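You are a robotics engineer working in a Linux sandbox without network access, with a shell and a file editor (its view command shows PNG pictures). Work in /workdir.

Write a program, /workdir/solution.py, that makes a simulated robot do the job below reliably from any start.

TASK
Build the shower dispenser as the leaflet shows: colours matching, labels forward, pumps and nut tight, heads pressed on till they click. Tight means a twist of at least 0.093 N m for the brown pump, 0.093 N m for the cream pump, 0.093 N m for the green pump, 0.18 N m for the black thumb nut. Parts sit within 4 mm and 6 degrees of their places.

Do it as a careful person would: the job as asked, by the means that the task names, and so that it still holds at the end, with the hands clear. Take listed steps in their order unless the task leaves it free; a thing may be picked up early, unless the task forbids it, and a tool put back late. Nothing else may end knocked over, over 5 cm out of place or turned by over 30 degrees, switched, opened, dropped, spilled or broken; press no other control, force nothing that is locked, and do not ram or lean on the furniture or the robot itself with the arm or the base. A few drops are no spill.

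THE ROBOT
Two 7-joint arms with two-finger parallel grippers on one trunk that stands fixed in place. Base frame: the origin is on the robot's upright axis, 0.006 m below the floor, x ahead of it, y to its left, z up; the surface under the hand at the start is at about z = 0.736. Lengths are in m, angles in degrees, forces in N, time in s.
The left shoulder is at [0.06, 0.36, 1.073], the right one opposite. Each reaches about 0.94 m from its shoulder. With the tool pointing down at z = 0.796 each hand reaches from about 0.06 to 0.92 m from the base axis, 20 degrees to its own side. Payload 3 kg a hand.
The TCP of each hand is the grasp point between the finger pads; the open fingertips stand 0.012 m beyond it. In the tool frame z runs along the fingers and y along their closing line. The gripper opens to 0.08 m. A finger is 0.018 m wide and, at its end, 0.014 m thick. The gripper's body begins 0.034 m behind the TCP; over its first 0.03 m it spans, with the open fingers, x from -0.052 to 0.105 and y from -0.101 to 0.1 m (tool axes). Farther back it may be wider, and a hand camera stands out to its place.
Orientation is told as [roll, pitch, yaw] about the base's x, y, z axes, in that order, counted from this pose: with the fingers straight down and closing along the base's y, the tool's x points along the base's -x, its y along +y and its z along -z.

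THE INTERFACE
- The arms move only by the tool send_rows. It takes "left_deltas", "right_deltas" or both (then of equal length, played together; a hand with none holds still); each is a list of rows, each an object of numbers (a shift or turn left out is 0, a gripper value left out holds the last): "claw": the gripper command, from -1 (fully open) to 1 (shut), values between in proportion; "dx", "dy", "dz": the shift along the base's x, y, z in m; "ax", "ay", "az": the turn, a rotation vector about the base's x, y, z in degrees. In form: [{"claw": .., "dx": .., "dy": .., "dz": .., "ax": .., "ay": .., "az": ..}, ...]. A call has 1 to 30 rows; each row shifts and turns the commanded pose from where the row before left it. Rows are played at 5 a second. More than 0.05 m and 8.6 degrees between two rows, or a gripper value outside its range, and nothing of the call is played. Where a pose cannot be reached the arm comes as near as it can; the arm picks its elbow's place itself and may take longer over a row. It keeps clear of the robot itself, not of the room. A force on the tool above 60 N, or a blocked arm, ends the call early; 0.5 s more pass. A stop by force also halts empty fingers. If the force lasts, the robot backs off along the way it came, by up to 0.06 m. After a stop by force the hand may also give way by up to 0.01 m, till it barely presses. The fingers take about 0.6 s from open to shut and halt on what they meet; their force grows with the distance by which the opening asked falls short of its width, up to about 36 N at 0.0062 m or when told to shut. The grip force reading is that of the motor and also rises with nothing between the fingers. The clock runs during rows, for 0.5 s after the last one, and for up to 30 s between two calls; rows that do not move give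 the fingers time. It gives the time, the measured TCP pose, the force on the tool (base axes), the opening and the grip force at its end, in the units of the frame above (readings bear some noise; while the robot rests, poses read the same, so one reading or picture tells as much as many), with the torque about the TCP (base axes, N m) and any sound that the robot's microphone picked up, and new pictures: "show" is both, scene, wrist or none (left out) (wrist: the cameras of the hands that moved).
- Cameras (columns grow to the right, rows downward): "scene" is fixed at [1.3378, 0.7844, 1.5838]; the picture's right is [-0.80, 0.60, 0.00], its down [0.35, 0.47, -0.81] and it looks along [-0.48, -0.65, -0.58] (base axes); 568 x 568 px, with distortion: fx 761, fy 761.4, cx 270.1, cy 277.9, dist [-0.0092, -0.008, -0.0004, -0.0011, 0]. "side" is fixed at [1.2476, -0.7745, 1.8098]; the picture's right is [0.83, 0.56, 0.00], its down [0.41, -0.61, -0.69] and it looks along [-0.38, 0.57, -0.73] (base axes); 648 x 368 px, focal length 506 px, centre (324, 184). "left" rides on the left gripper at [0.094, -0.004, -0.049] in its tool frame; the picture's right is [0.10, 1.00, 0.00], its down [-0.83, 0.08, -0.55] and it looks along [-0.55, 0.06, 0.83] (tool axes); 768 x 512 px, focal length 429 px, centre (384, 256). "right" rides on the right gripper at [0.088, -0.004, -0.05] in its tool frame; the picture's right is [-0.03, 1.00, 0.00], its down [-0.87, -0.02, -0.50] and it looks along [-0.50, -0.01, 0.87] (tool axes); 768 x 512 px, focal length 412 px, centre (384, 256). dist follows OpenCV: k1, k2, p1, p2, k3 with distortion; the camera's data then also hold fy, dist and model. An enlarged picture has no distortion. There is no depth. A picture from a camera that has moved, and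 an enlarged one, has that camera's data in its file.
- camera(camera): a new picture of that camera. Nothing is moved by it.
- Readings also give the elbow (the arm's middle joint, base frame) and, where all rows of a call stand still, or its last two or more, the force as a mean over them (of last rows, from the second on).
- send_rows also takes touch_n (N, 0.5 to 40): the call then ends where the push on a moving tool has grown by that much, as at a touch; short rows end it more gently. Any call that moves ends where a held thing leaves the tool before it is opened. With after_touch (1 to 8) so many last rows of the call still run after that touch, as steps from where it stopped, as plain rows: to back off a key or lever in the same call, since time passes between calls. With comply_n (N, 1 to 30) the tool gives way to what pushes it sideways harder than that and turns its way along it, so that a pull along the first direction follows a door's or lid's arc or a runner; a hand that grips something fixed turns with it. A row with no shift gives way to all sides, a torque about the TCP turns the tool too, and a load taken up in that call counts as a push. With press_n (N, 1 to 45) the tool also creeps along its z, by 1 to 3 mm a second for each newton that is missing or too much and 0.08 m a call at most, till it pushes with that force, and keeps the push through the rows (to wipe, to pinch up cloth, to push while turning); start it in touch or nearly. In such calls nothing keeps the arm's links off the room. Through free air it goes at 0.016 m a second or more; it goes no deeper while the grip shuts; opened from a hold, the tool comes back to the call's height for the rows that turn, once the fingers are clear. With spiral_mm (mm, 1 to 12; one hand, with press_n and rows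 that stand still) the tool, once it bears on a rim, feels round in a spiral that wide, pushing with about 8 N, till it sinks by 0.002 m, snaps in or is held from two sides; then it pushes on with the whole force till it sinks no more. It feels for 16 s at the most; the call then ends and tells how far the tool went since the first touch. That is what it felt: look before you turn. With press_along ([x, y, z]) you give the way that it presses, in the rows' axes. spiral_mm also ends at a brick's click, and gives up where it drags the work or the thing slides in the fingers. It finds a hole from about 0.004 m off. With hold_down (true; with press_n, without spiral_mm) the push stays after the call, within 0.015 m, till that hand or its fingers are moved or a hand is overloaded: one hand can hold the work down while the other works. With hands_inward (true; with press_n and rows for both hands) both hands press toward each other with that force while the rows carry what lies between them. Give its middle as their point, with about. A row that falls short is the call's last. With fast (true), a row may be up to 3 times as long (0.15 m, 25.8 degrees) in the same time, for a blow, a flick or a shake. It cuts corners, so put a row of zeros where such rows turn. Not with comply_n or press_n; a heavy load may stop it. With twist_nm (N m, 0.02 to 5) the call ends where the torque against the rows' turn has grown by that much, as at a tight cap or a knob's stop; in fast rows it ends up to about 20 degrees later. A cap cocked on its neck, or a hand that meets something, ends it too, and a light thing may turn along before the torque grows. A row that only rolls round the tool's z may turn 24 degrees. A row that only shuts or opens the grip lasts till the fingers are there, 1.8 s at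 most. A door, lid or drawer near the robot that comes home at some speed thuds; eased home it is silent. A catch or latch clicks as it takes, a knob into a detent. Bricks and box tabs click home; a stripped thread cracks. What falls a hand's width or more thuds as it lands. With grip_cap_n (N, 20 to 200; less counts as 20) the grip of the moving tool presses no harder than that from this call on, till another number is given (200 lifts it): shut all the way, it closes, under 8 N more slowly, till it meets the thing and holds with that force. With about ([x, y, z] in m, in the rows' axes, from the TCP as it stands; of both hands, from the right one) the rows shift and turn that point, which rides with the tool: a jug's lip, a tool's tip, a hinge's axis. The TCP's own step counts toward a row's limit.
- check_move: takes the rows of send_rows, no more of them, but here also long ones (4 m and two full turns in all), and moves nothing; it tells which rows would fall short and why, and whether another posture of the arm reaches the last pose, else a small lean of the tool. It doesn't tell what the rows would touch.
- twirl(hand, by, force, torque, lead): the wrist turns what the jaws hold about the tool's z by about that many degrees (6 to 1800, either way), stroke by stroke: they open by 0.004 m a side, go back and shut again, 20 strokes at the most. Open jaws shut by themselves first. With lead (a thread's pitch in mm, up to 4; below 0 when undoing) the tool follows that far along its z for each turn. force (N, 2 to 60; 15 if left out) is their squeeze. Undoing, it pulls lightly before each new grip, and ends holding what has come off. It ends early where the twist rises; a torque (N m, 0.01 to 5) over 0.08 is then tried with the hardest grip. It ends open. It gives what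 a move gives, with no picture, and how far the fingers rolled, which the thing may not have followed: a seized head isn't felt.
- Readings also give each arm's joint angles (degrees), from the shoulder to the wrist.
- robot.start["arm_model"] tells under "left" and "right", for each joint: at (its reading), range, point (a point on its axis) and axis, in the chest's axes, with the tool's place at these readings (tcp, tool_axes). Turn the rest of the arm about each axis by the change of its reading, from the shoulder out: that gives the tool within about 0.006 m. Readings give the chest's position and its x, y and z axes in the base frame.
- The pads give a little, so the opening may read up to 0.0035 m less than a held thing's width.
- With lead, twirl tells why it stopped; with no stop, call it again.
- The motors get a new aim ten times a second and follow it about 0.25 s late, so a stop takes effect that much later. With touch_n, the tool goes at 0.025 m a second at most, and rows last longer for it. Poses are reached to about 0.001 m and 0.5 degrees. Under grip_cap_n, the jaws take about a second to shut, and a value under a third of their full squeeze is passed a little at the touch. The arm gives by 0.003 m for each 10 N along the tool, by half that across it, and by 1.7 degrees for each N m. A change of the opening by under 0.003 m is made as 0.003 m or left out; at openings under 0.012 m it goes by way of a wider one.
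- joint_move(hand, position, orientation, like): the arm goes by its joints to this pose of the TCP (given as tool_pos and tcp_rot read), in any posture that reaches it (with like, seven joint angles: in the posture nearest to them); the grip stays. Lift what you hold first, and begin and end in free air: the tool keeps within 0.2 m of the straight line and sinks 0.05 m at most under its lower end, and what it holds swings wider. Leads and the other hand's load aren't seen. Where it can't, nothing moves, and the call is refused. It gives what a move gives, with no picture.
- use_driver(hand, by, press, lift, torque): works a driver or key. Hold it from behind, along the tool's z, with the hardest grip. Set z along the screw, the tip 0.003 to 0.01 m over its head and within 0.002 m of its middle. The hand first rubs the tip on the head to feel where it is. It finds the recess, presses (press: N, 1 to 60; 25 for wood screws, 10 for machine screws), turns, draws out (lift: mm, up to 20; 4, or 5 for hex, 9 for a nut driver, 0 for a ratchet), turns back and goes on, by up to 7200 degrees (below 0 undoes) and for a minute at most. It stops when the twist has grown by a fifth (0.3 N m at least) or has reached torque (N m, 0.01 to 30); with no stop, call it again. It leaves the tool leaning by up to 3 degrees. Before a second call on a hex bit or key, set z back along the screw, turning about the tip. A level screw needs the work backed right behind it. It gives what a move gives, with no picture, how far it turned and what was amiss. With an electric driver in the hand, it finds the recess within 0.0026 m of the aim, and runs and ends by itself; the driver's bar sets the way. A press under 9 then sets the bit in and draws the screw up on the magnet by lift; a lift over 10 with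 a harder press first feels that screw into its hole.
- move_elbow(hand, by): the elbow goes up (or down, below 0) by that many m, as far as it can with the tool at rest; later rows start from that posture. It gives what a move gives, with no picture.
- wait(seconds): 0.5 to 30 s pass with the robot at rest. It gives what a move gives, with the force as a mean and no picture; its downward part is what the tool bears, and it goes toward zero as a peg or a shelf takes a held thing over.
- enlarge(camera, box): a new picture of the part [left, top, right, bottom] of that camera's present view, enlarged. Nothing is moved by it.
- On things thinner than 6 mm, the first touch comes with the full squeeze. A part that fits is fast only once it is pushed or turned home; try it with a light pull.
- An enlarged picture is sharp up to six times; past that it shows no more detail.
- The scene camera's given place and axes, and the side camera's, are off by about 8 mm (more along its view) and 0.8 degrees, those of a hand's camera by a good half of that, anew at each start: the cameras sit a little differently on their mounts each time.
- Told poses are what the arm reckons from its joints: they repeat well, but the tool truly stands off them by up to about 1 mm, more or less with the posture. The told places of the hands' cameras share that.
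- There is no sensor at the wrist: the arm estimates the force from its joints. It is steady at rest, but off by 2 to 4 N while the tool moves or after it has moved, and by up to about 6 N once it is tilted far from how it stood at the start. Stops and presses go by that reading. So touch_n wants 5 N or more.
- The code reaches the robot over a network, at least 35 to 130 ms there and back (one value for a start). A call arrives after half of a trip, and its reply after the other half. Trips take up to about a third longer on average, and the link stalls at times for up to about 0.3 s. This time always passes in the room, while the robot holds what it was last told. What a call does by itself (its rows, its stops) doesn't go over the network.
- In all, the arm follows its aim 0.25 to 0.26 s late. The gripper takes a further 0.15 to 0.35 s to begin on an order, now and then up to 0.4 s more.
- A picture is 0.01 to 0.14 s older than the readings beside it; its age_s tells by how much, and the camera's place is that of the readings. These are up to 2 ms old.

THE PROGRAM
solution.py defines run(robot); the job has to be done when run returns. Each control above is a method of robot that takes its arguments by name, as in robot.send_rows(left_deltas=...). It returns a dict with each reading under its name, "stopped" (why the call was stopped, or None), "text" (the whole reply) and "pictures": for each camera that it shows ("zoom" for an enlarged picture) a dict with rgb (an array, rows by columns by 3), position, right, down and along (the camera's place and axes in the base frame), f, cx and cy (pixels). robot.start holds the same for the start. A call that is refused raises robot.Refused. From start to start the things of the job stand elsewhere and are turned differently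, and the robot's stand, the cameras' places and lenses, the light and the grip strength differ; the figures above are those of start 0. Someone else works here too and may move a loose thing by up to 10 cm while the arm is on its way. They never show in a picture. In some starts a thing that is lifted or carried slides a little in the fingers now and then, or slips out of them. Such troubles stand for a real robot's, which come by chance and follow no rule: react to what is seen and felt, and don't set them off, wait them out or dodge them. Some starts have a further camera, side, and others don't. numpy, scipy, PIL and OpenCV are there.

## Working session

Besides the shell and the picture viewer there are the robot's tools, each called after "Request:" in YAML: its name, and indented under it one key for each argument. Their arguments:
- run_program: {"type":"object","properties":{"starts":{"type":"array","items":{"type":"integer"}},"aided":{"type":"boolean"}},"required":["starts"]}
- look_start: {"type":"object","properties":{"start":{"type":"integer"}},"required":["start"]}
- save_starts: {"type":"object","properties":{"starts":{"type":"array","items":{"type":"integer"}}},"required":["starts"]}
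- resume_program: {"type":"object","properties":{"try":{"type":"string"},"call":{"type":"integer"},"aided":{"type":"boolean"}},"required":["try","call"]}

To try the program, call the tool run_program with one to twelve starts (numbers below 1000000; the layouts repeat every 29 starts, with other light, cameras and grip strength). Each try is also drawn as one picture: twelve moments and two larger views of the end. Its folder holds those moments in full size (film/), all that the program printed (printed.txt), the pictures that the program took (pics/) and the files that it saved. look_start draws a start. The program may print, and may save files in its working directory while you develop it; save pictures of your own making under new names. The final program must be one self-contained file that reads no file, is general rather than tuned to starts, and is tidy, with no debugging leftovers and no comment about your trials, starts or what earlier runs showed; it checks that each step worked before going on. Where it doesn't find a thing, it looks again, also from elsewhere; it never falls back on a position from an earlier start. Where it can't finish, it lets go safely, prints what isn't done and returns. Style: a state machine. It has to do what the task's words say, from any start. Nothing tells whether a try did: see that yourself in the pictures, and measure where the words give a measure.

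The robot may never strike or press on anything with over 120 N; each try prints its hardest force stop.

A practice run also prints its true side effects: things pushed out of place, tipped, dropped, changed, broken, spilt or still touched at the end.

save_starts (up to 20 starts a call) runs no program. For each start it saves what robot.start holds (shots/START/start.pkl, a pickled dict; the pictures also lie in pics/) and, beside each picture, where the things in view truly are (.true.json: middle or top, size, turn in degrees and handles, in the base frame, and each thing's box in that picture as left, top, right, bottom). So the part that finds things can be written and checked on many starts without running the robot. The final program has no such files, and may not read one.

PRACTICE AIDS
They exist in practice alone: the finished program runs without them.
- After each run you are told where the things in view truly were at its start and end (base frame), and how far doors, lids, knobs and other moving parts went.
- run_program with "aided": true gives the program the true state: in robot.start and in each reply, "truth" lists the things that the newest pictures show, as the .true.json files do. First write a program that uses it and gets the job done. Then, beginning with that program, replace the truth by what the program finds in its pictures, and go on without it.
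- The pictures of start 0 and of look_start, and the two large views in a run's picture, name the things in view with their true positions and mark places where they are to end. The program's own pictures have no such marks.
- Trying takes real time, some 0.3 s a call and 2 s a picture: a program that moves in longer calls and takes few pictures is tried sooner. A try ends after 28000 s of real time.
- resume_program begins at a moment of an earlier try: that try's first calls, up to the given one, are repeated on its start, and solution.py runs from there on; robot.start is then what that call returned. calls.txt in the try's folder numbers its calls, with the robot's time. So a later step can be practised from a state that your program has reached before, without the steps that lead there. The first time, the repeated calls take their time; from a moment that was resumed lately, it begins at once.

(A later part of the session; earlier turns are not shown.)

```bash
cd /workdir && cat dev/harness.py dev/exp.py dev/sv.py dev/top.py dev/t12.py dev/t13.py dev/t10.py tools/par.sh tools/sheet.py tools/common.py solution.py; ls runs cache
```

```text
"""dev only: logging wrapper round the robot, checkpoints, overlays"""
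import numpy; numpy.set_printoptions(suppress=True,legacy='1.25',linewidth=200)
import pickle,time,json,os,re,sys,cv2,numpy as np
class Logged:
    def __init__(s,robot):
        s.r=robot; s.start=robot.start; s.Refused=robot.Refused; s.n=0; s.truth={t['name']:t for t in robot.start.get('truth',[])}
    def __getstate__(s): return {'start':s.start,'n':s.n,'truth':s.truth}
    def __setstate__(s,d): s.__dict__.update(d)
    def __getattr__(s,name):
        if name.startswith('_') or name=='r': raise AttributeError(name)
        def call(**k):
            s.n+=1
            r=getattr(s.r,name)(**k)
            s.truth.update({t['name']:t for t in r.get('truth') or []})
            h=k.get('hand') or ('left' if 'left_deltas' in k else 'right' if 'right_deltas' in k else None)
            if h and (name!='joint_move' or r['stopped']):
                rows=k.get(h+'_deltas',[]); d=[round(1000*sum(x.get(a,0) for x in rows),1) for a in ('dx','dy','dz')]
                opt={a:b for a,b in k.items() if not a.endswith('deltas') and a not in('hand','like','position','orientation')}
                if rows and 'claw' in rows[0]: opt['w']=round(40*(1-rows[0]['claw']),1)
                extra=[l for l in r['text'].splitlines() if l.strip() and not re.match(r'(left|right|stopped|clock|chest|truth|Played \d+ of|played)',l)]
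                print(f"   #{s.n} {h[0]} {name[:5]} {d if any(d) else ''} {opt or ''} z {r[h+'_tool_pos'][2]:.4f} F {r[h+'_ft_force']} Tz {r[h+'_ft_torque'][2]} w {1000*r[h+'_gripper_width']:.1f} g {r[h+'_grip_force']} {'STOP '+re.sub(r'; the commanded.*|stopped in | \(.* hand\)','',r['stopped']).replace('the force on the tool changed by as much as was asked','touch') if r['stopped'] else ''} | {' '.join(extra)[:260]}".replace("'",''),flush=True)
            return r
        return call
def overlay(ns,name,view,bodies,others=None):
    img=view.rgb.copy()
    for b in bodies:
        if b.pose is None: continue
        t=ns['Trace'](b,view,bodies if others is None else others,4000)
        for p in view.project(ns['apply'](b.pose,b.shape.points[t.index]))[0]: cv2.circle(img,tuple(np.round(p*8).astype(int).tolist()),7,(255,0,255),-1,cv2.LINE_AA,3)
    os.makedirs('ov',exist_ok=True); cv2.imwrite(f'ov/{name}.jpg',img[...,::-1],[cv2.IMWRITE_JPEG_QUALITY,92])
def checkpoint(job,tag):
    pickle.dump(job,open(f'ck_{job.robot.n}.pkl','wb')); print('CHECKPOINT',job.robot.n,tag,flush=True)
def restore(robot,path):
    job=pickle.load(open(path,'rb')); job.robot.r=robot; job.robot.Refused=robot.Refused
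    r=robot.wait(seconds=0.5); job.robot.n+=1
    for h in job.hands: h.note(r)
    return job

def quiet():
    sys.stdout=open('log.txt','w',buffering=1)
import sys; sys.path[:0]=['/workdir/src','/workdir/dev']
from g_job import *
from harness import *
TN={'bottle':'dispenser bottle','pump':'pump','head':'pump head'}
def tname(p): return {'plate':'lock plate','nut':'black thumb nut'}.get(p.kind) or f'{p.colour} {TN[p.kind]}'
def ov(job,tag,view): overlay(globals(),f'{job.robot.n:03d}_{tag}',view,job.scene.bodies())
def terr(job,p,tag=''):
    t=job.robot.truth[tname(p)]; S=job.scene
    print(tag,p.name,'err',((p.middle-t['centre'])/MM).round(1),'yaw',round(wrap(heading(p.pose[:3,0])-t['yaw']),1),'tilt',tilt(p.pose).round(1),t.get('tilt'),'true origin',((apply(inverse(S.fixture.pose),t['centre'])-p.shape.middle)/S.unit).round(1))
def plan(job,p):
    S=job.scene
    if p.kind in('pump','nut') and 20<tilt(p.pose)<160: p.pose=frame(p.pose[:3,2],Z,p.pose[:3,3])
    P=Planner(S,job.hands,p,job.grips[p.kind])
    why,m=next(((w,m) for w,m in P.options(shift(Z*PERCH[p.kind]*S.unit)@S.seat(p)) if m),(None,None))
    print('PLAN',p.name,why,m and (m.hand.name,m.grip.leans,m.grip.widths,round(m.cost,1))); m.purpose=why
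    return m
def pick(job,p,m):
    S,h=job.scene,m.hand
    h.travel(m.pick_posture,shift(m.way_in[-1])@p.pose@m.grip.poses); h.jaws(m.opening)
    v=h.picture(apply(p.pose,p.shape.corners)); terr(job,p,'before')
    fit(p,[v],(4,2,1),S.bodies([p]),freedom=(0.003,0.003,1e-4,0.003,0.003,0.1)); terr(job,p,'hover %.2f'%S.credit(p,[v])); ov(job,'hover',v)
    h.slide(p.pose@m.grip.poses,0.01,touch_n=10); h.jaws(0)
    h.load,h.hold=p,inverse(h.pose)@p.pose; t=h.pose
    for w in m.way_out: h.slide(shift(w)@t)
    inhand(job,h)
def inhand(job,h,extra=()):
    p=h.load; S=job.scene
    v=h.picture(np.vstack([apply(p.pose,p.shape.corners),*extra])); h0=h.hold
    g=fit(p,[v],(5,3,2,1,0.6),S.bodies([p]),freedom=(0.002,0.001,0.002,0.02,0.1,0.05),axes=h.pose[:3,:3],stretch=[[1,1,1]]); h.hold=inverse(h.pose)@p.pose
    terr(job,p,'inhand g %.3f %.2f %s'%(g[0],S.credit(p,[v]),(difference(h0,h.hold)*([1e3]*3+[57.3]*3)).round(1))); ov(job,'hand',v)
    return v
def carry(job,p,m):
    h=m.hand; h.travel(m.place_posture,shift(m.way_down[-1])@m.goal@inverse(h.hold))
def release(job,m):
    h=m.hand; h.load=None; h.jaws(m.grip.widths+8*MM); h.slide(shift(m.way_back[-1])@h.pose)
def check(job,h,p):
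    S=job.scene; v=h.picture(apply(p.pose,p.shape.corners)); fit(p,[v],(3,2,1),S.bodies([p]),freedom=(0.002,0.002,0.0005,0.01,0.01,0.1)); terr(job,p,'after %.2f'%S.credit(p,[v])); ov(job,'after',v)
def refurnish(job):
    S=job.scene; old=S.parts; extra=S.furniture[1:]; S.parts={}
    S.furnish(S.fixture,S.unit/MM); S.furniture+=extra
    for k,p in S.parts.items(): p.pose=old[k].pose
    for h in job.hands: h.load=None
def tholder(job):
    t=job.robot.truth['dispenser holder']; print('   holder',t['centre'],t['yaw'])
def tw(job,h,**k):
    r=job.robot.twirl(hand=h.name,**k); h.note(r); return r

def relook(job,p):
    S=job.scene; old=p.centre; vs=[]
    d,a,b=bearings(range(0,360,30),[15,30,45]); c=0*a
    for k in range(2):
        h=job.eyes.go_to_see(old+0.008*Z,d,c,subject=p); vs.append(h.picture()); c=c+3*np.exp(-(angle(d,vs[-1].eye-old)/40)**2)
    S.find(p,vs,old,0.1); terr(job,p,'relook')
def afar(job,pts,tag='afar'):
    vs=job.eyes.from_afar(pts)
    for k,w in enumerate(vs): ov(job,f'{tag}{k}',w)
    return vs
def probe(job,h,tool,offs,up,down=4):
    R=job.scene.holder.pose[:3,:3]
    for o in offs:
        d=R@np.r_[o,0]*MM
        h.slide(shift(Z*(tool[2,3]+up*MM-h.pose[2,3]))@h.pose); h.slide(shift(d+Z*up*MM)@tool); h.slide(shift(d-Z*down*MM)@tool,0.001,touch_n=5)
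        print('PROBE',o,((h.pose[:3,3]-tool[:3,3])@R/MM).round(1))
def two_sides(job,h,body,pts,others):
    s=1 if h.posture[6]<0 else -1; T=h.pose; vs=[h.picture(pts)]
    q=h.posture.copy(); q[6]+=s*np.pi/2; sg=np.sign(difference(T,h.chain.forward(q)[0])[3:]@T[:3,2])
    h.slide(T@turn(Z,90*sg)); vs.append(h.picture(pts)); h.slide(T); P=body.pose
    for use in ([vs[0]],[vs[1]],vs):
        body.pose=P; fit(body,use,(4,3,2,1,0.5),others,(0.003,0.003,0.0003,1e-6,1e-6,1e-6)); print('two sides',(difference(P,body.pose)[:3]/MM).round(2),round(agreement(body,use,others,0.5*MM),2))
    for k,v in enumerate(vs): overlay(globals(),f'{job.robot.n:03d}_side{k}',v,[body]+others)
import sys,pickle,time,os; sys.path[:0]=['/workdir/src','/workdir/tools']
from common import *
from d_scene import *
def load(s):
    B,log,T,st=pickle.load(open(sorted(glob.glob(f'/workdir/runs/*_start{s}/survey.pkl'))[-1],'rb'))
    mounts={h:Mount() for h in HANDS}
    views=[View(p,mounts[h],tool,0.08) for h,p,tool,q in log]
    for v,l in zip(views,log): v.hand=l[0]
    return B,views,T,st,mounts
def draw(view,bodies,others=None,img=None,col=(255,0,255),k=1):
    img=cv2.resize(view.rgb,None,fx=k,fy=k,interpolation=cv2.INTER_CUBIC) if img is None else img
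    for b in bodies:
        t=Trace(b,view,bodies if others is None else others,3000)
        px=view.project(apply(b.pose,b.shape.points[t.index]))[0]
        for p in np.round((px+0.5)*k-0.5).astype(int): img[p[1],p[0]]=col
    return img
def ready(s):
    B,views,T,st,mounts=load(s)
    P,sc,ms,sl=pickle.load(open(f'/workdir/cache/fix{s}.pkl','rb'))
    for h in ms: mounts[h].pose=ms[h]
    for v,k in zip(views,sl): v.slack=k
    F=Body(fixture_shape(sc),P)
    S=Scene(); S.furnish(F,sc)
    for v in views: S.balance(v)
    return S,views,T,st
def ref(s,sc):
    out,lf,bk=pickle.load(open(f'/workdir/cache/ref{s}.pkl','rb'))
    return {k:Body(PART_SHAPES[k[0]](sc),p) for k,p in out.items()}
from sv import *
COL={'brown':(40,70,130),'cream':(200,230,240),'green':(60,160,60),None:(150,150,150),'steel':(150,150,150),'black':(0,0,0)}
def scene_of(s):
    """offline scene with reference poses; furniture cached"""
    P,sc,ms,sl=pickle.load(open(f'/workdir/cache/fix{s}.pkl','rb'))
    S=Scene(); S.furnish(Body(None,P),sc); f=f'/workdir/cache/furn{s}.pkl'
    if not os.path.exists(f):
        S2,views,T,st=ready(s); lf,bk=find_leaflet(S2.table,views),find_basket(S2.table,views)
        for p in st['pictures'].values(): p['rgb']=np.zeros_like(p['rgb'])
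        pickle.dump(([(b.shape.solids,b.pose) for b in (lf,bk) if b],st),open(f,'wb'))
    fs,st=pickle.load(open(f,'rb'))
    S.furniture+=[Body(Shape([c/MM for c in so],spacing=8,grain=5),p) for so,p in fs]
    for k,p in pickle.load(open(f'/workdir/cache/ref{s}.pkl','rb'))[0].items(): S.parts[k[0],k[1] or {'plate':'steel','nut':'black'}[k[0]]].pose=p
    return S,st
def top(S,label,k=0.62):
    W,H=int(960*k),int(560*k); img=np.full((H,W,3),(150,190,215),np.uint8); B=inverse(S.fixture.pose)
    def px(p): q=apply(B,p)/MM; return np.stack([(q[...,0]+520)*k,(290-q[...,1])*k],-1).round().astype(np.int32)
    def dr(b,c,fill=True,sol=None):
        for so in sol or b.shape.solids:
            hull=cv2.convexHull(px(apply(b.pose,so)))
            if fill: cv2.fillConvexPoly(img,hull,c)
            cv2.polylines(img,[hull],True,(0,0,0) if fill else c,1)
    dr(S.fixture,(110,120,100),sol=S.fixture.shape.solids[:1])
    for b in S.furniture[1:]: dr(b,(220,220,220))
    for p in S.parts.values():
        if p.pose is None: continue
        dr(p,COL[p.colour]); t=tilt(p.pose)
        if t>3 and not(p.kind=='pump' and t>75): cv2.putText(img,'%d'%t,tuple((px(p.centre)+[8,-8]).tolist()),0,0.4,(0,0,255),1)
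    dr(S.fixture,(0,140,255),False,S.fixture.shape.solids[1:])
    for y,c in ((0.36,(255,0,0)),(-0.36,(0,0,255))): cv2.circle(img,tuple(px(np.array([0.06,y,0.75])).tolist()),int(800*k),c,1)
    cv2.putText(img,str(label),(5,20),0,0.7,(0,0,0),2); img[-1]=0; img[:,-1]=0
    return img
if __name__=='__main__':
    cv2.imwrite('/workdir/v/a.png',grid([top(scene_of(s)[0],s) for s in map(int,sys.argv[1:])],3))
# offline planning over the layouts
from sv import *
from f_plan import *
class Rb: pass
for s in map(int,sys.argv[1:]):
    S,views,T,st=ready(s); R=ref(s,S.unit/MM); t0=time.time()
    S.furniture+=[b for b in (find_leaflet(S.table,views),find_basket(S.table,views)) if b]
    for k,b in R.items(): S.parts[k[0],k[1] or {'plate':'steel','nut':'black'}[k[0]]].pose=b.pose
    rb=Rb(); rb.start=st; H=[Hand(rb,h,S) for h in HANDS]; o=[]
    for kind in ('bottle','pump','plate','nut','head'):
        ps=[p for p in S.parts.values() if p.kind==kind]; G=grips_of(ps[0],S.unit)
        for p in ps:
            seat=S.seat(p); txt=p.colour[0]+kind[:2]+':'
            for n in range(4):
                if kind in('pump','nut') and 20<tilt(p.pose)<160: p.pose=frame(p.pose[:3,2],Z,p.pose[:3,3])
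                P=Planner(S,H,p,G)
                why,m=next(((w,m) for w,m in P.options(shift(Z*PERCH[kind]*S.unit)@seat) if m),(None,None))
                if not m: txt+='FAIL(%d,%d)'%(len(P.exits),len(P.picks)); break
                txt+='%s%s%d/%.1f,'%(m.hand.name[0].upper(),{'seat':'','rack':'k','rest':'r'}[why],m.grip.leans,m.cost)
                if why=='seat': break
                p.pose=m.goal.copy()
                p.pose[2,3]-= apply(p.pose,p.shape.corners)[:,2].min()-S.fixture.pose[2,3] if why=='rest' else p.pose[2,3]-S.at(RACK_HOLES[0])[2]
            p.pose=seat
            if not(n==0 and m and m.cost<2): o.append(txt)
    print(s,'%.0fs'%(time.time()-t0),*o,flush=True)
from top import *
from f_plan import *
class Rb: pass
def setup(s):
    S,st=scene_of(s); rb=Rb(); rb.start=st; H=[Hand(rb,h,S) for h in HANDS]; H[0].other,H[1].other=H[::-1]
    return S,H
if __name__=='__main__':
  for a in sys.argv[1:]:
    s,c,k=a.split(','); S,H=setup(int(s)); p=S.parts[k,c]
    if k in('pump','nut') and 20<tilt(p.pose)<160: p.pose=frame(p.pose[:3,2],Z,p.pose[:3,3])
    G=grips_of(p,S.unit); O=S.obstacles([p]); o=[len(G.costs)]
    G=G[angle((p.pose@G.poses)[:,:3,2],-Z)<72]; o.append(len(G.costs))
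    r=tool_room(p.pose@G.poses,G.widths+5*MM,O); G=G[r>LEAST_GAP]; o.append(len(G.costs))
    w,r=ways_back(p.pose@G.poses,G.widths+5*MM,S.obstacles()); G=G[r>LEAST_GAP]; o.append(len(G.costs))
    T=p.pose@G.poses
    for h in H: o.append((int(h.near(T).sum()),int(h.chain.postures_for(T)[1].sum()) if len(T) else 0,int(np.isfinite(h.reach(T,O)[1]).sum())))
    P=Planner(S,H,p,grips_of(p,S.unit))
    print(a,o,'exits',len(P.exits),'picks',len(P.picks),sorted({float(m.grip.leans) for m in P.picks}))
from sv import *
def err(p,r):
    d=norm(apply(p.pose,p.core)-apply(r.pose,p.core))/MM; a=angle(p.pose[:3,2],r.pose[:3,2])
    if p.kind=='nut': a=min(a,180-a)
    if p.kind in('head','plate'): a=np.degrees(norm(difference(p.pose,r.pose)[3:]))
    if p.kind=='bottle': a=min(np.degrees(norm(difference(p.pose,r.pose@turn(Z,k))[3:])) for k in (0,90,180,270))
    return d,a
if __name__=='__main__':
  for s in map(int,sys.argv[1:]):
    S,views,T,st=ready(s); R=ref(s,S.unit/MM); t0=time.time()
    R={(k[0],k[1] or {'plate':'steel','nut':'black'}[k[0]]):b for k,b in R.items()}
    S.furniture+=[b for b in (find_leaflet(S.table,views),find_basket(S.table,views)) if b]
    o=[]
    for k,p in S.parts.items():
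        if not S.find(p,views): o.append(f'[{p.name} NONE]'); continue
        d,a=err(p,R[k]); o.append('%d'%(100*S.credit(p,views))+(f'[{p.name} {d:.1f} {a:.0f}]' if d>1.5 or a>7 else ''))
    print(s,'%.0fs'%(time.time()-t0),*o,flush=True)
#!/bin/bash
# par.sh script args...: split args over two processes
export OPENBLAS_NUM_THREADS=1; f=$1; shift; a=("$@"); n=$(( (${#a[@]}+1)/2 ))
python $f "${a[@]:0:$n}" > /tmp/o1 2>&1 & python $f "${a[@]:$n}" > /tmp/o2 2>&1; wait; cat /tmp/o1 /tmp/o2
import sys,glob,cv2,os,numpy as np
if os.path.exists("/workdir/v/a.png"): os.remove("/workdir/v/a.png")
# sheet.py ncol scale files...
nc,k=int(sys.argv[1]),float(sys.argv[2]); ims=[]
for f in sys.argv[3:]:
    i=cv2.imread(f); i=cv2.resize(i,None,fx=k,fy=k,interpolation=cv2.INTER_AREA); cv2.putText(i,f.split('/')[-1][:-4],(4,14),0,0.5,(0,255,255),1); ims.append(i)
h=max(i.shape[0] for i in ims); w=max(i.shape[1] for i in ims); G=np.zeros((-(-len(ims)//nc)*h,nc*w,3),np.uint8)
for n,i in enumerate(ims): G[n//nc*h:n//nc*h+i.shape[0],n%nc*w:n%nc*w+i.shape[1]]=i
cv2.imwrite('/workdir/v/a.png',G)
import pickle, json, glob, numpy as np, cv2
def start(s): return pickle.load(open(f'/workdir/shots/{s}/start.pkl','rb'))
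def truth(s):
    T={}
    for f in glob.glob(f'/workdir/shots/{s}/pics/*.true.json'):
        for t in json.load(open(f))['things']:
            T[t['name']]=t
    return T
def save(name,rgb): cv2.imwrite('/workdir/v/'+name,np.ascontiguousarray(rgb[...,::-1]) if rgb.ndim==3 else rgb)
def grid(ims,nc):
    h=max(i.shape[0] for i in ims); w=max(i.shape[1] for i in ims)
    nr=(len(ims)+nc-1)//nc
    G=np.zeros((nr*h,nc*w,3),np.uint8)
    for k,i in enumerate(ims):
        if i.ndim==2: i=np.dstack([i]*3)
        G[k//nc*h:k//nc*h+i.shape[0],k%nc*w:k%nc*w+i.shape[1]]=i
    return G
import sys; sys.path[:0]=['/workdir/src','/workdir/dev']
from exp import *
def run(robot):
    quiet(); job=restore(robot,'/workdir/runs/022_start28/ck_458.pkl'); S=job.scene; R=S.holder.pose[:3,:3]
    p=S.parts['nut','black']; m=job.move; h=m.hand; h.slide(shift(0.02*Z)@h.pose); h.picture(); tholder(job)
    stud=Body(stud_shape(S.unit/MM),shift((job.robot.truth['dispenser holder']['centre']-np.array([0.6695,-0.029,0]))*[1,1,0])@S.holder.pose)
    two_sides(job,h,stud,np.vstack([apply(p.pose,p.shape.corners),apply(stud.pose,stud.shape.corners)]),[p,S.parts['plate','steel']])
    m.goal=shift(difference(S.holder.pose,stud.pose)[:3])@m.goal; S.holder.pose=stud.pose
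    tool=shift(-Z*PERCH['nut']*S.unit)@m.goal@inverse(h.hold)
    h.swing_to(h.posture,shift(Z*15*MM)@tool); h.slide(tool,0.0015,touch_n=6); print('perch',(h.pose[2,3]-tool[2,3])/S.unit)
    if h.pose[2,3]-tool[2,3]>0.011: return
    for t in (0.22,0.22,0.3,0.4,0.5,0.7):
        r=tw(job,h,by=1800,force=20,torque=t,lead=1); h.picture(); terr(job,p,'twirl'); tholder(job); print((difference(tool,h.pose)*([1e3]*3+[57.3]*3)).round(1),tilt(h.pose),job.robot.truth['black thumb nut']['yaw'],np.degrees(h.posture[6]))
    h.load=None; h.slide(shift(0.05*Z)@h.pose); p.pose=S.seat(p)
    p=S.parts['head','cream']; p.pose=S.seat(p); q=S.parts['pump','brown']
    tools=shift(0.045*Z)@S.seat(p)@turn(Z,[90,270])@pose(TOOL_DOWN); c=h.choose(tools,np.zeros(2),0.003); h.travel(*c[1:]); h.jaws(0.04)
    h.slide(shift(-0.03*Z)@c[2]); h.jaws(0); h.load=p; h.hold=inverse(h.pose)@p.pose; inhand(job,h,[apply(q.pose,q.shape.solids[2])]); T=h.pose
    for n in range(14):
        h.rows([np.r_[0,0,-1.5*MM,0,0,0]]); t=h.text; print('PRESS',(difference(T,h.pose)*([1e3]*3+[57.3]*3)).round(1),h.force)
        if h.force[2]>44: break
    inhand(job,h,[apply(q.pose,q.shape.solids[2])]); h.rows([np.r_[0,0,h.force[2]*0.3*MM,0,0,0]])
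    h.load=None; h.jaws(0.04); h.slide(shift(0.04*Z)@h.pose); check(job,h,p)
cache:
fix0.pkl
fix1.pkl
fix10.pkl
fix11.pkl
fix12.pkl
fix13.pkl
fix14.pkl
fix15.pkl
fix16.pkl
fix17.pkl
fix18.pkl
fix19.pkl
fix2.pkl
fix20.pkl
fix21.pkl
fix22.pkl
fix23.pkl
fix24.pkl
fix25.pkl
fix26.pkl
fix27.pkl
fix28.pkl
fix3.pkl
fix4.pkl
fix5.pkl
fix6.pkl
fix7.pkl
fix8.pkl
fix9.pkl
furn0.pkl
furn1.pkl
furn10.pkl
furn11.pkl
furn12.pkl
furn13.pkl
furn14.pkl
furn15.pkl
furn16.pkl
furn17.pkl
furn18.pkl
furn19.pkl
furn2.pkl
furn20.pkl
furn21.pkl
furn22.pkl
furn23.pkl
furn24.pkl
furn25.pkl
furn26.pkl
furn27.pkl
furn28.pkl
furn3.pkl
furn4.pkl
furn5.pkl
furn6.pkl
furn7.pkl
furn8.pkl
furn9.pkl
ref0.pkl
ref1.pkl
ref10.pkl
ref11.pkl
ref12.pkl
ref13.pkl
ref14.pkl
ref15.pkl
ref16.pkl
ref17.pkl
ref18.pkl
ref19.pkl
ref2.pkl
ref20.pkl
ref21.pkl
ref22.pkl
ref23.pkl
ref24.pkl
ref25.pkl
ref26.pkl
ref27.pkl
ref28.pkl
ref3.pkl
ref4.pkl
ref5.pkl
ref6.pkl
ref7.pkl
ref8.pkl
ref9.pkl

runs:
003_start20
004_start0
005_start0
006_start0
007_start0
008_start0
008_start1
008_start10
008_start11
008_start2
008_start3
008_start4
008_start5
008_start6
008_start7
008_start8
008_start9
009_start12
009_start13
009_start14
009_start15
009_start16
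009_start17
009_start18
009_start19
009_start20
009_start21
009_start22
009_start23
010_start24
010_start25
010_start26
010_start27
010_start28
011_start28
012_start28
013_start28
014_start28
015_start28
016_start28
017_start28
018_start28
019_start28
020_start28
021_start28
022_start28
023_start28
```

View /workdir/start0/pics/000_scene.png

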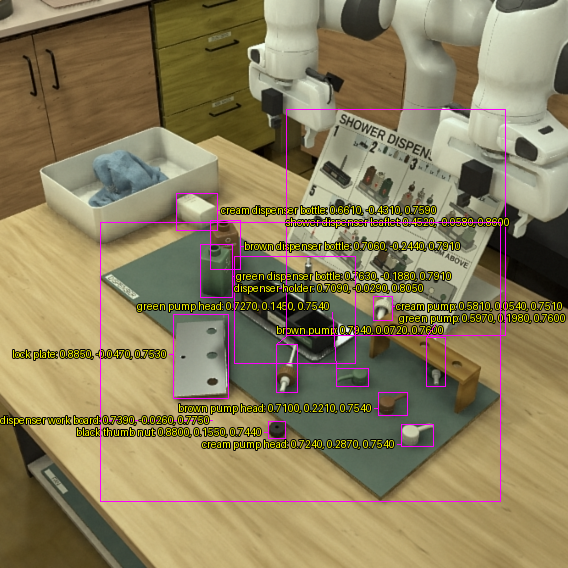

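```bash
cd /workdir/dev && OPENBLAS_NUM_THREADS=1 python top.py 0 1 2 3 4 5 6 7 8 9 10 11 12 13 14 && cp ../v/a.png ../v/top1.png && OPENBLAS_NUM_THREADS=1 python top.py 15 16 17 18 19 20 21 22 23 24 25 26 27 28 && cp ../v/a.png ../v/top2.png; ls /workdir/runs/023_start28 /workdir/runs/022_start28 /workdir/runs/021_start28; tail -30 /workdir/runs/023_start28/log.txt
```

```text
/workdir/runs/021_start28:
calls.txt
ck_296.pkl
ck_384.pkl
film
film.png
log.txt
ov
pics
printed.txt
solution.py

/workdir/runs/022_start28:
calls.txt
ck_458.pkl
film
film.png
log.txt
ov
pics
printed.txt
solution.py

/workdir/runs/023_start28:
calls.txt
film
film.png
log.txt
ov
pics
printed.txt
solution.py
PRESS [ 0.4 -0.4 -0.1 -0.1 -0.1 -0. ] [ 0.6 -0.1  5.7]
   #490 l send_ [0.0, 0.0, -1.5]  z 0.8738 F [0.2, 0.3, 7.4] Tz -0.05 w 23.2 g 33.8  | 
PRESS [ 0.7 -0.5  0.2 -0.1 -0.1 -0. ] [0.2 0.3 7.4]
   #491 l send_ [0.0, 0.0, -1.5]  z 0.8738 F [-0.2, 0.5, 10.8] Tz -0.05 w 23.2 g 33.5  | 
PRESS [ 1.1 -0.5  0.2 -0.2 -0.2 -0. ] [-0.2  0.5 10.8]
   #492 l send_ [0.0, 0.0, -1.5]  z 0.8737 F [0.4, 0.3, 11.9] Tz -0.03 w 23.2 g 33.8  | 
PRESS [ 0.7 -0.5  0.1 -0.2 -0.3 -0. ] [ 0.4  0.3 11.9]
   #493 l send_ [0.0, 0.0, -1.5]  z 0.8737 F [-0.1, 0.0, 13.7] Tz -0.03 w 23.2 g 34.2  | 
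PRESS [ 1.  -0.5  0.1 -0.2 -0.3 -0. ] [-0.1  0.  13.7]
   #494 l send_ [0.0, 0.0, -1.5]  z 0.8737 F [-0.1, 1.1, 16.8] Tz -0.03 w 23.2 g 33.6  | 
PRESS [ 1.5 -0.6  0.1 -0.3 -0.3 -0. ] [-0.1  1.1 16.8]
   #495 l send_ [0.0, 0.0, -1.5]  z 0.8736 F [-1.3, 2.2, 19.8] Tz -0.03 w 23.2 g 34.0  | 
PRESS [ 1.6 -0.8  0.  -0.3 -0.4 -0. ] [-1.3  2.2 19.8]
   #496 l send_ [0.0, 0.0, -1.5]  z 0.8737 F [-1.3, 2.4, 21.1] Tz -0.04 w 23.2 g 34.4  | 
PRESS [ 2.  -0.8  0.1 -0.3 -0.4 -0. ] [-1.3  2.4 21.1]
   #497 l send_ [0.0, 0.0, -1.5]  z 0.8738 F [-1.8, 1.7, 24.0] Tz -0.03 w 23.2 g 34.1  | 
PRESS [ 2.3 -0.8  0.2 -0.4 -0.5 -0. ] [-1.8  1.7 24. ]
   #498 l send_ [0.0, 0.0, -1.5]  z 0.8738 F [-2.0, 2.0, 25.2] Tz -0.04 w 23.2 g 33.4  | 
PRESS [ 2.4 -0.8  0.2 -0.5 -0.6 -0. ] [-2.   2.  25.2]
   #499 l send_ [0.0, 0.0, -1.5]  z 0.8737 F [-1.7, 3.0, 26.6] Tz -0.04 w 23.1 g 33.5  | 
PRESS [ 2.3 -0.9  0.1 -0.5 -0.6 -0. ] [-1.7  3.  26.6]
   #500 l send_ [0.0, 0.0, -1.5]  z 0.8735 F [-3.7, 3.6, 29.7] Tz -0.05 w 23.1 g 33.8  | 
PRESS [ 2.6 -1.  -0.1 -0.5 -0.6 -0. ] [-3.7  3.6 29.7]
   #501 l send_ [0.0, 0.0, -1.5]  z 0.8734 F [-3.5, 4.4, 31.4] Tz -0.05 w 23.1 g 33.6  | 
PRESS [ 2.7 -1.  -0.2 -0.5 -0.7 -0. ] [-3.5  4.4 31.4]
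inhand g 0.995 0.62 [-0.3 -0.2 -0.4 -0.2 -0.1  0.8] cream head err [4.8 0.6 2. ] yaw 1.0 tilt 5.3 11 true origin [-65.4  -7.1 118.7]
   #503 l send_ [0.0, 0.0, 9.4]  z 0.8733 F [-0.1, 1.6, 18.0] Tz -0.05 w 23.1 g 34.1  | 
   #504 l send_  {w: 40.0} z 0.8734 F [1.6, -0.7, 0.5] Tz -0.02 w 40.1 g 0.0  | 
   #505 l send_ [0.0, 0.0, 40.0]  z 0.9022 F [1.9, -1.8, -1.3] Tz -0.1 w 40.1 g 0.0  | 
after 0.75 cream head err [1.  0.7 2.5] yaw 0.6 tilt 5.7 13 true origin [-65.3  -6.1 118.7]
```

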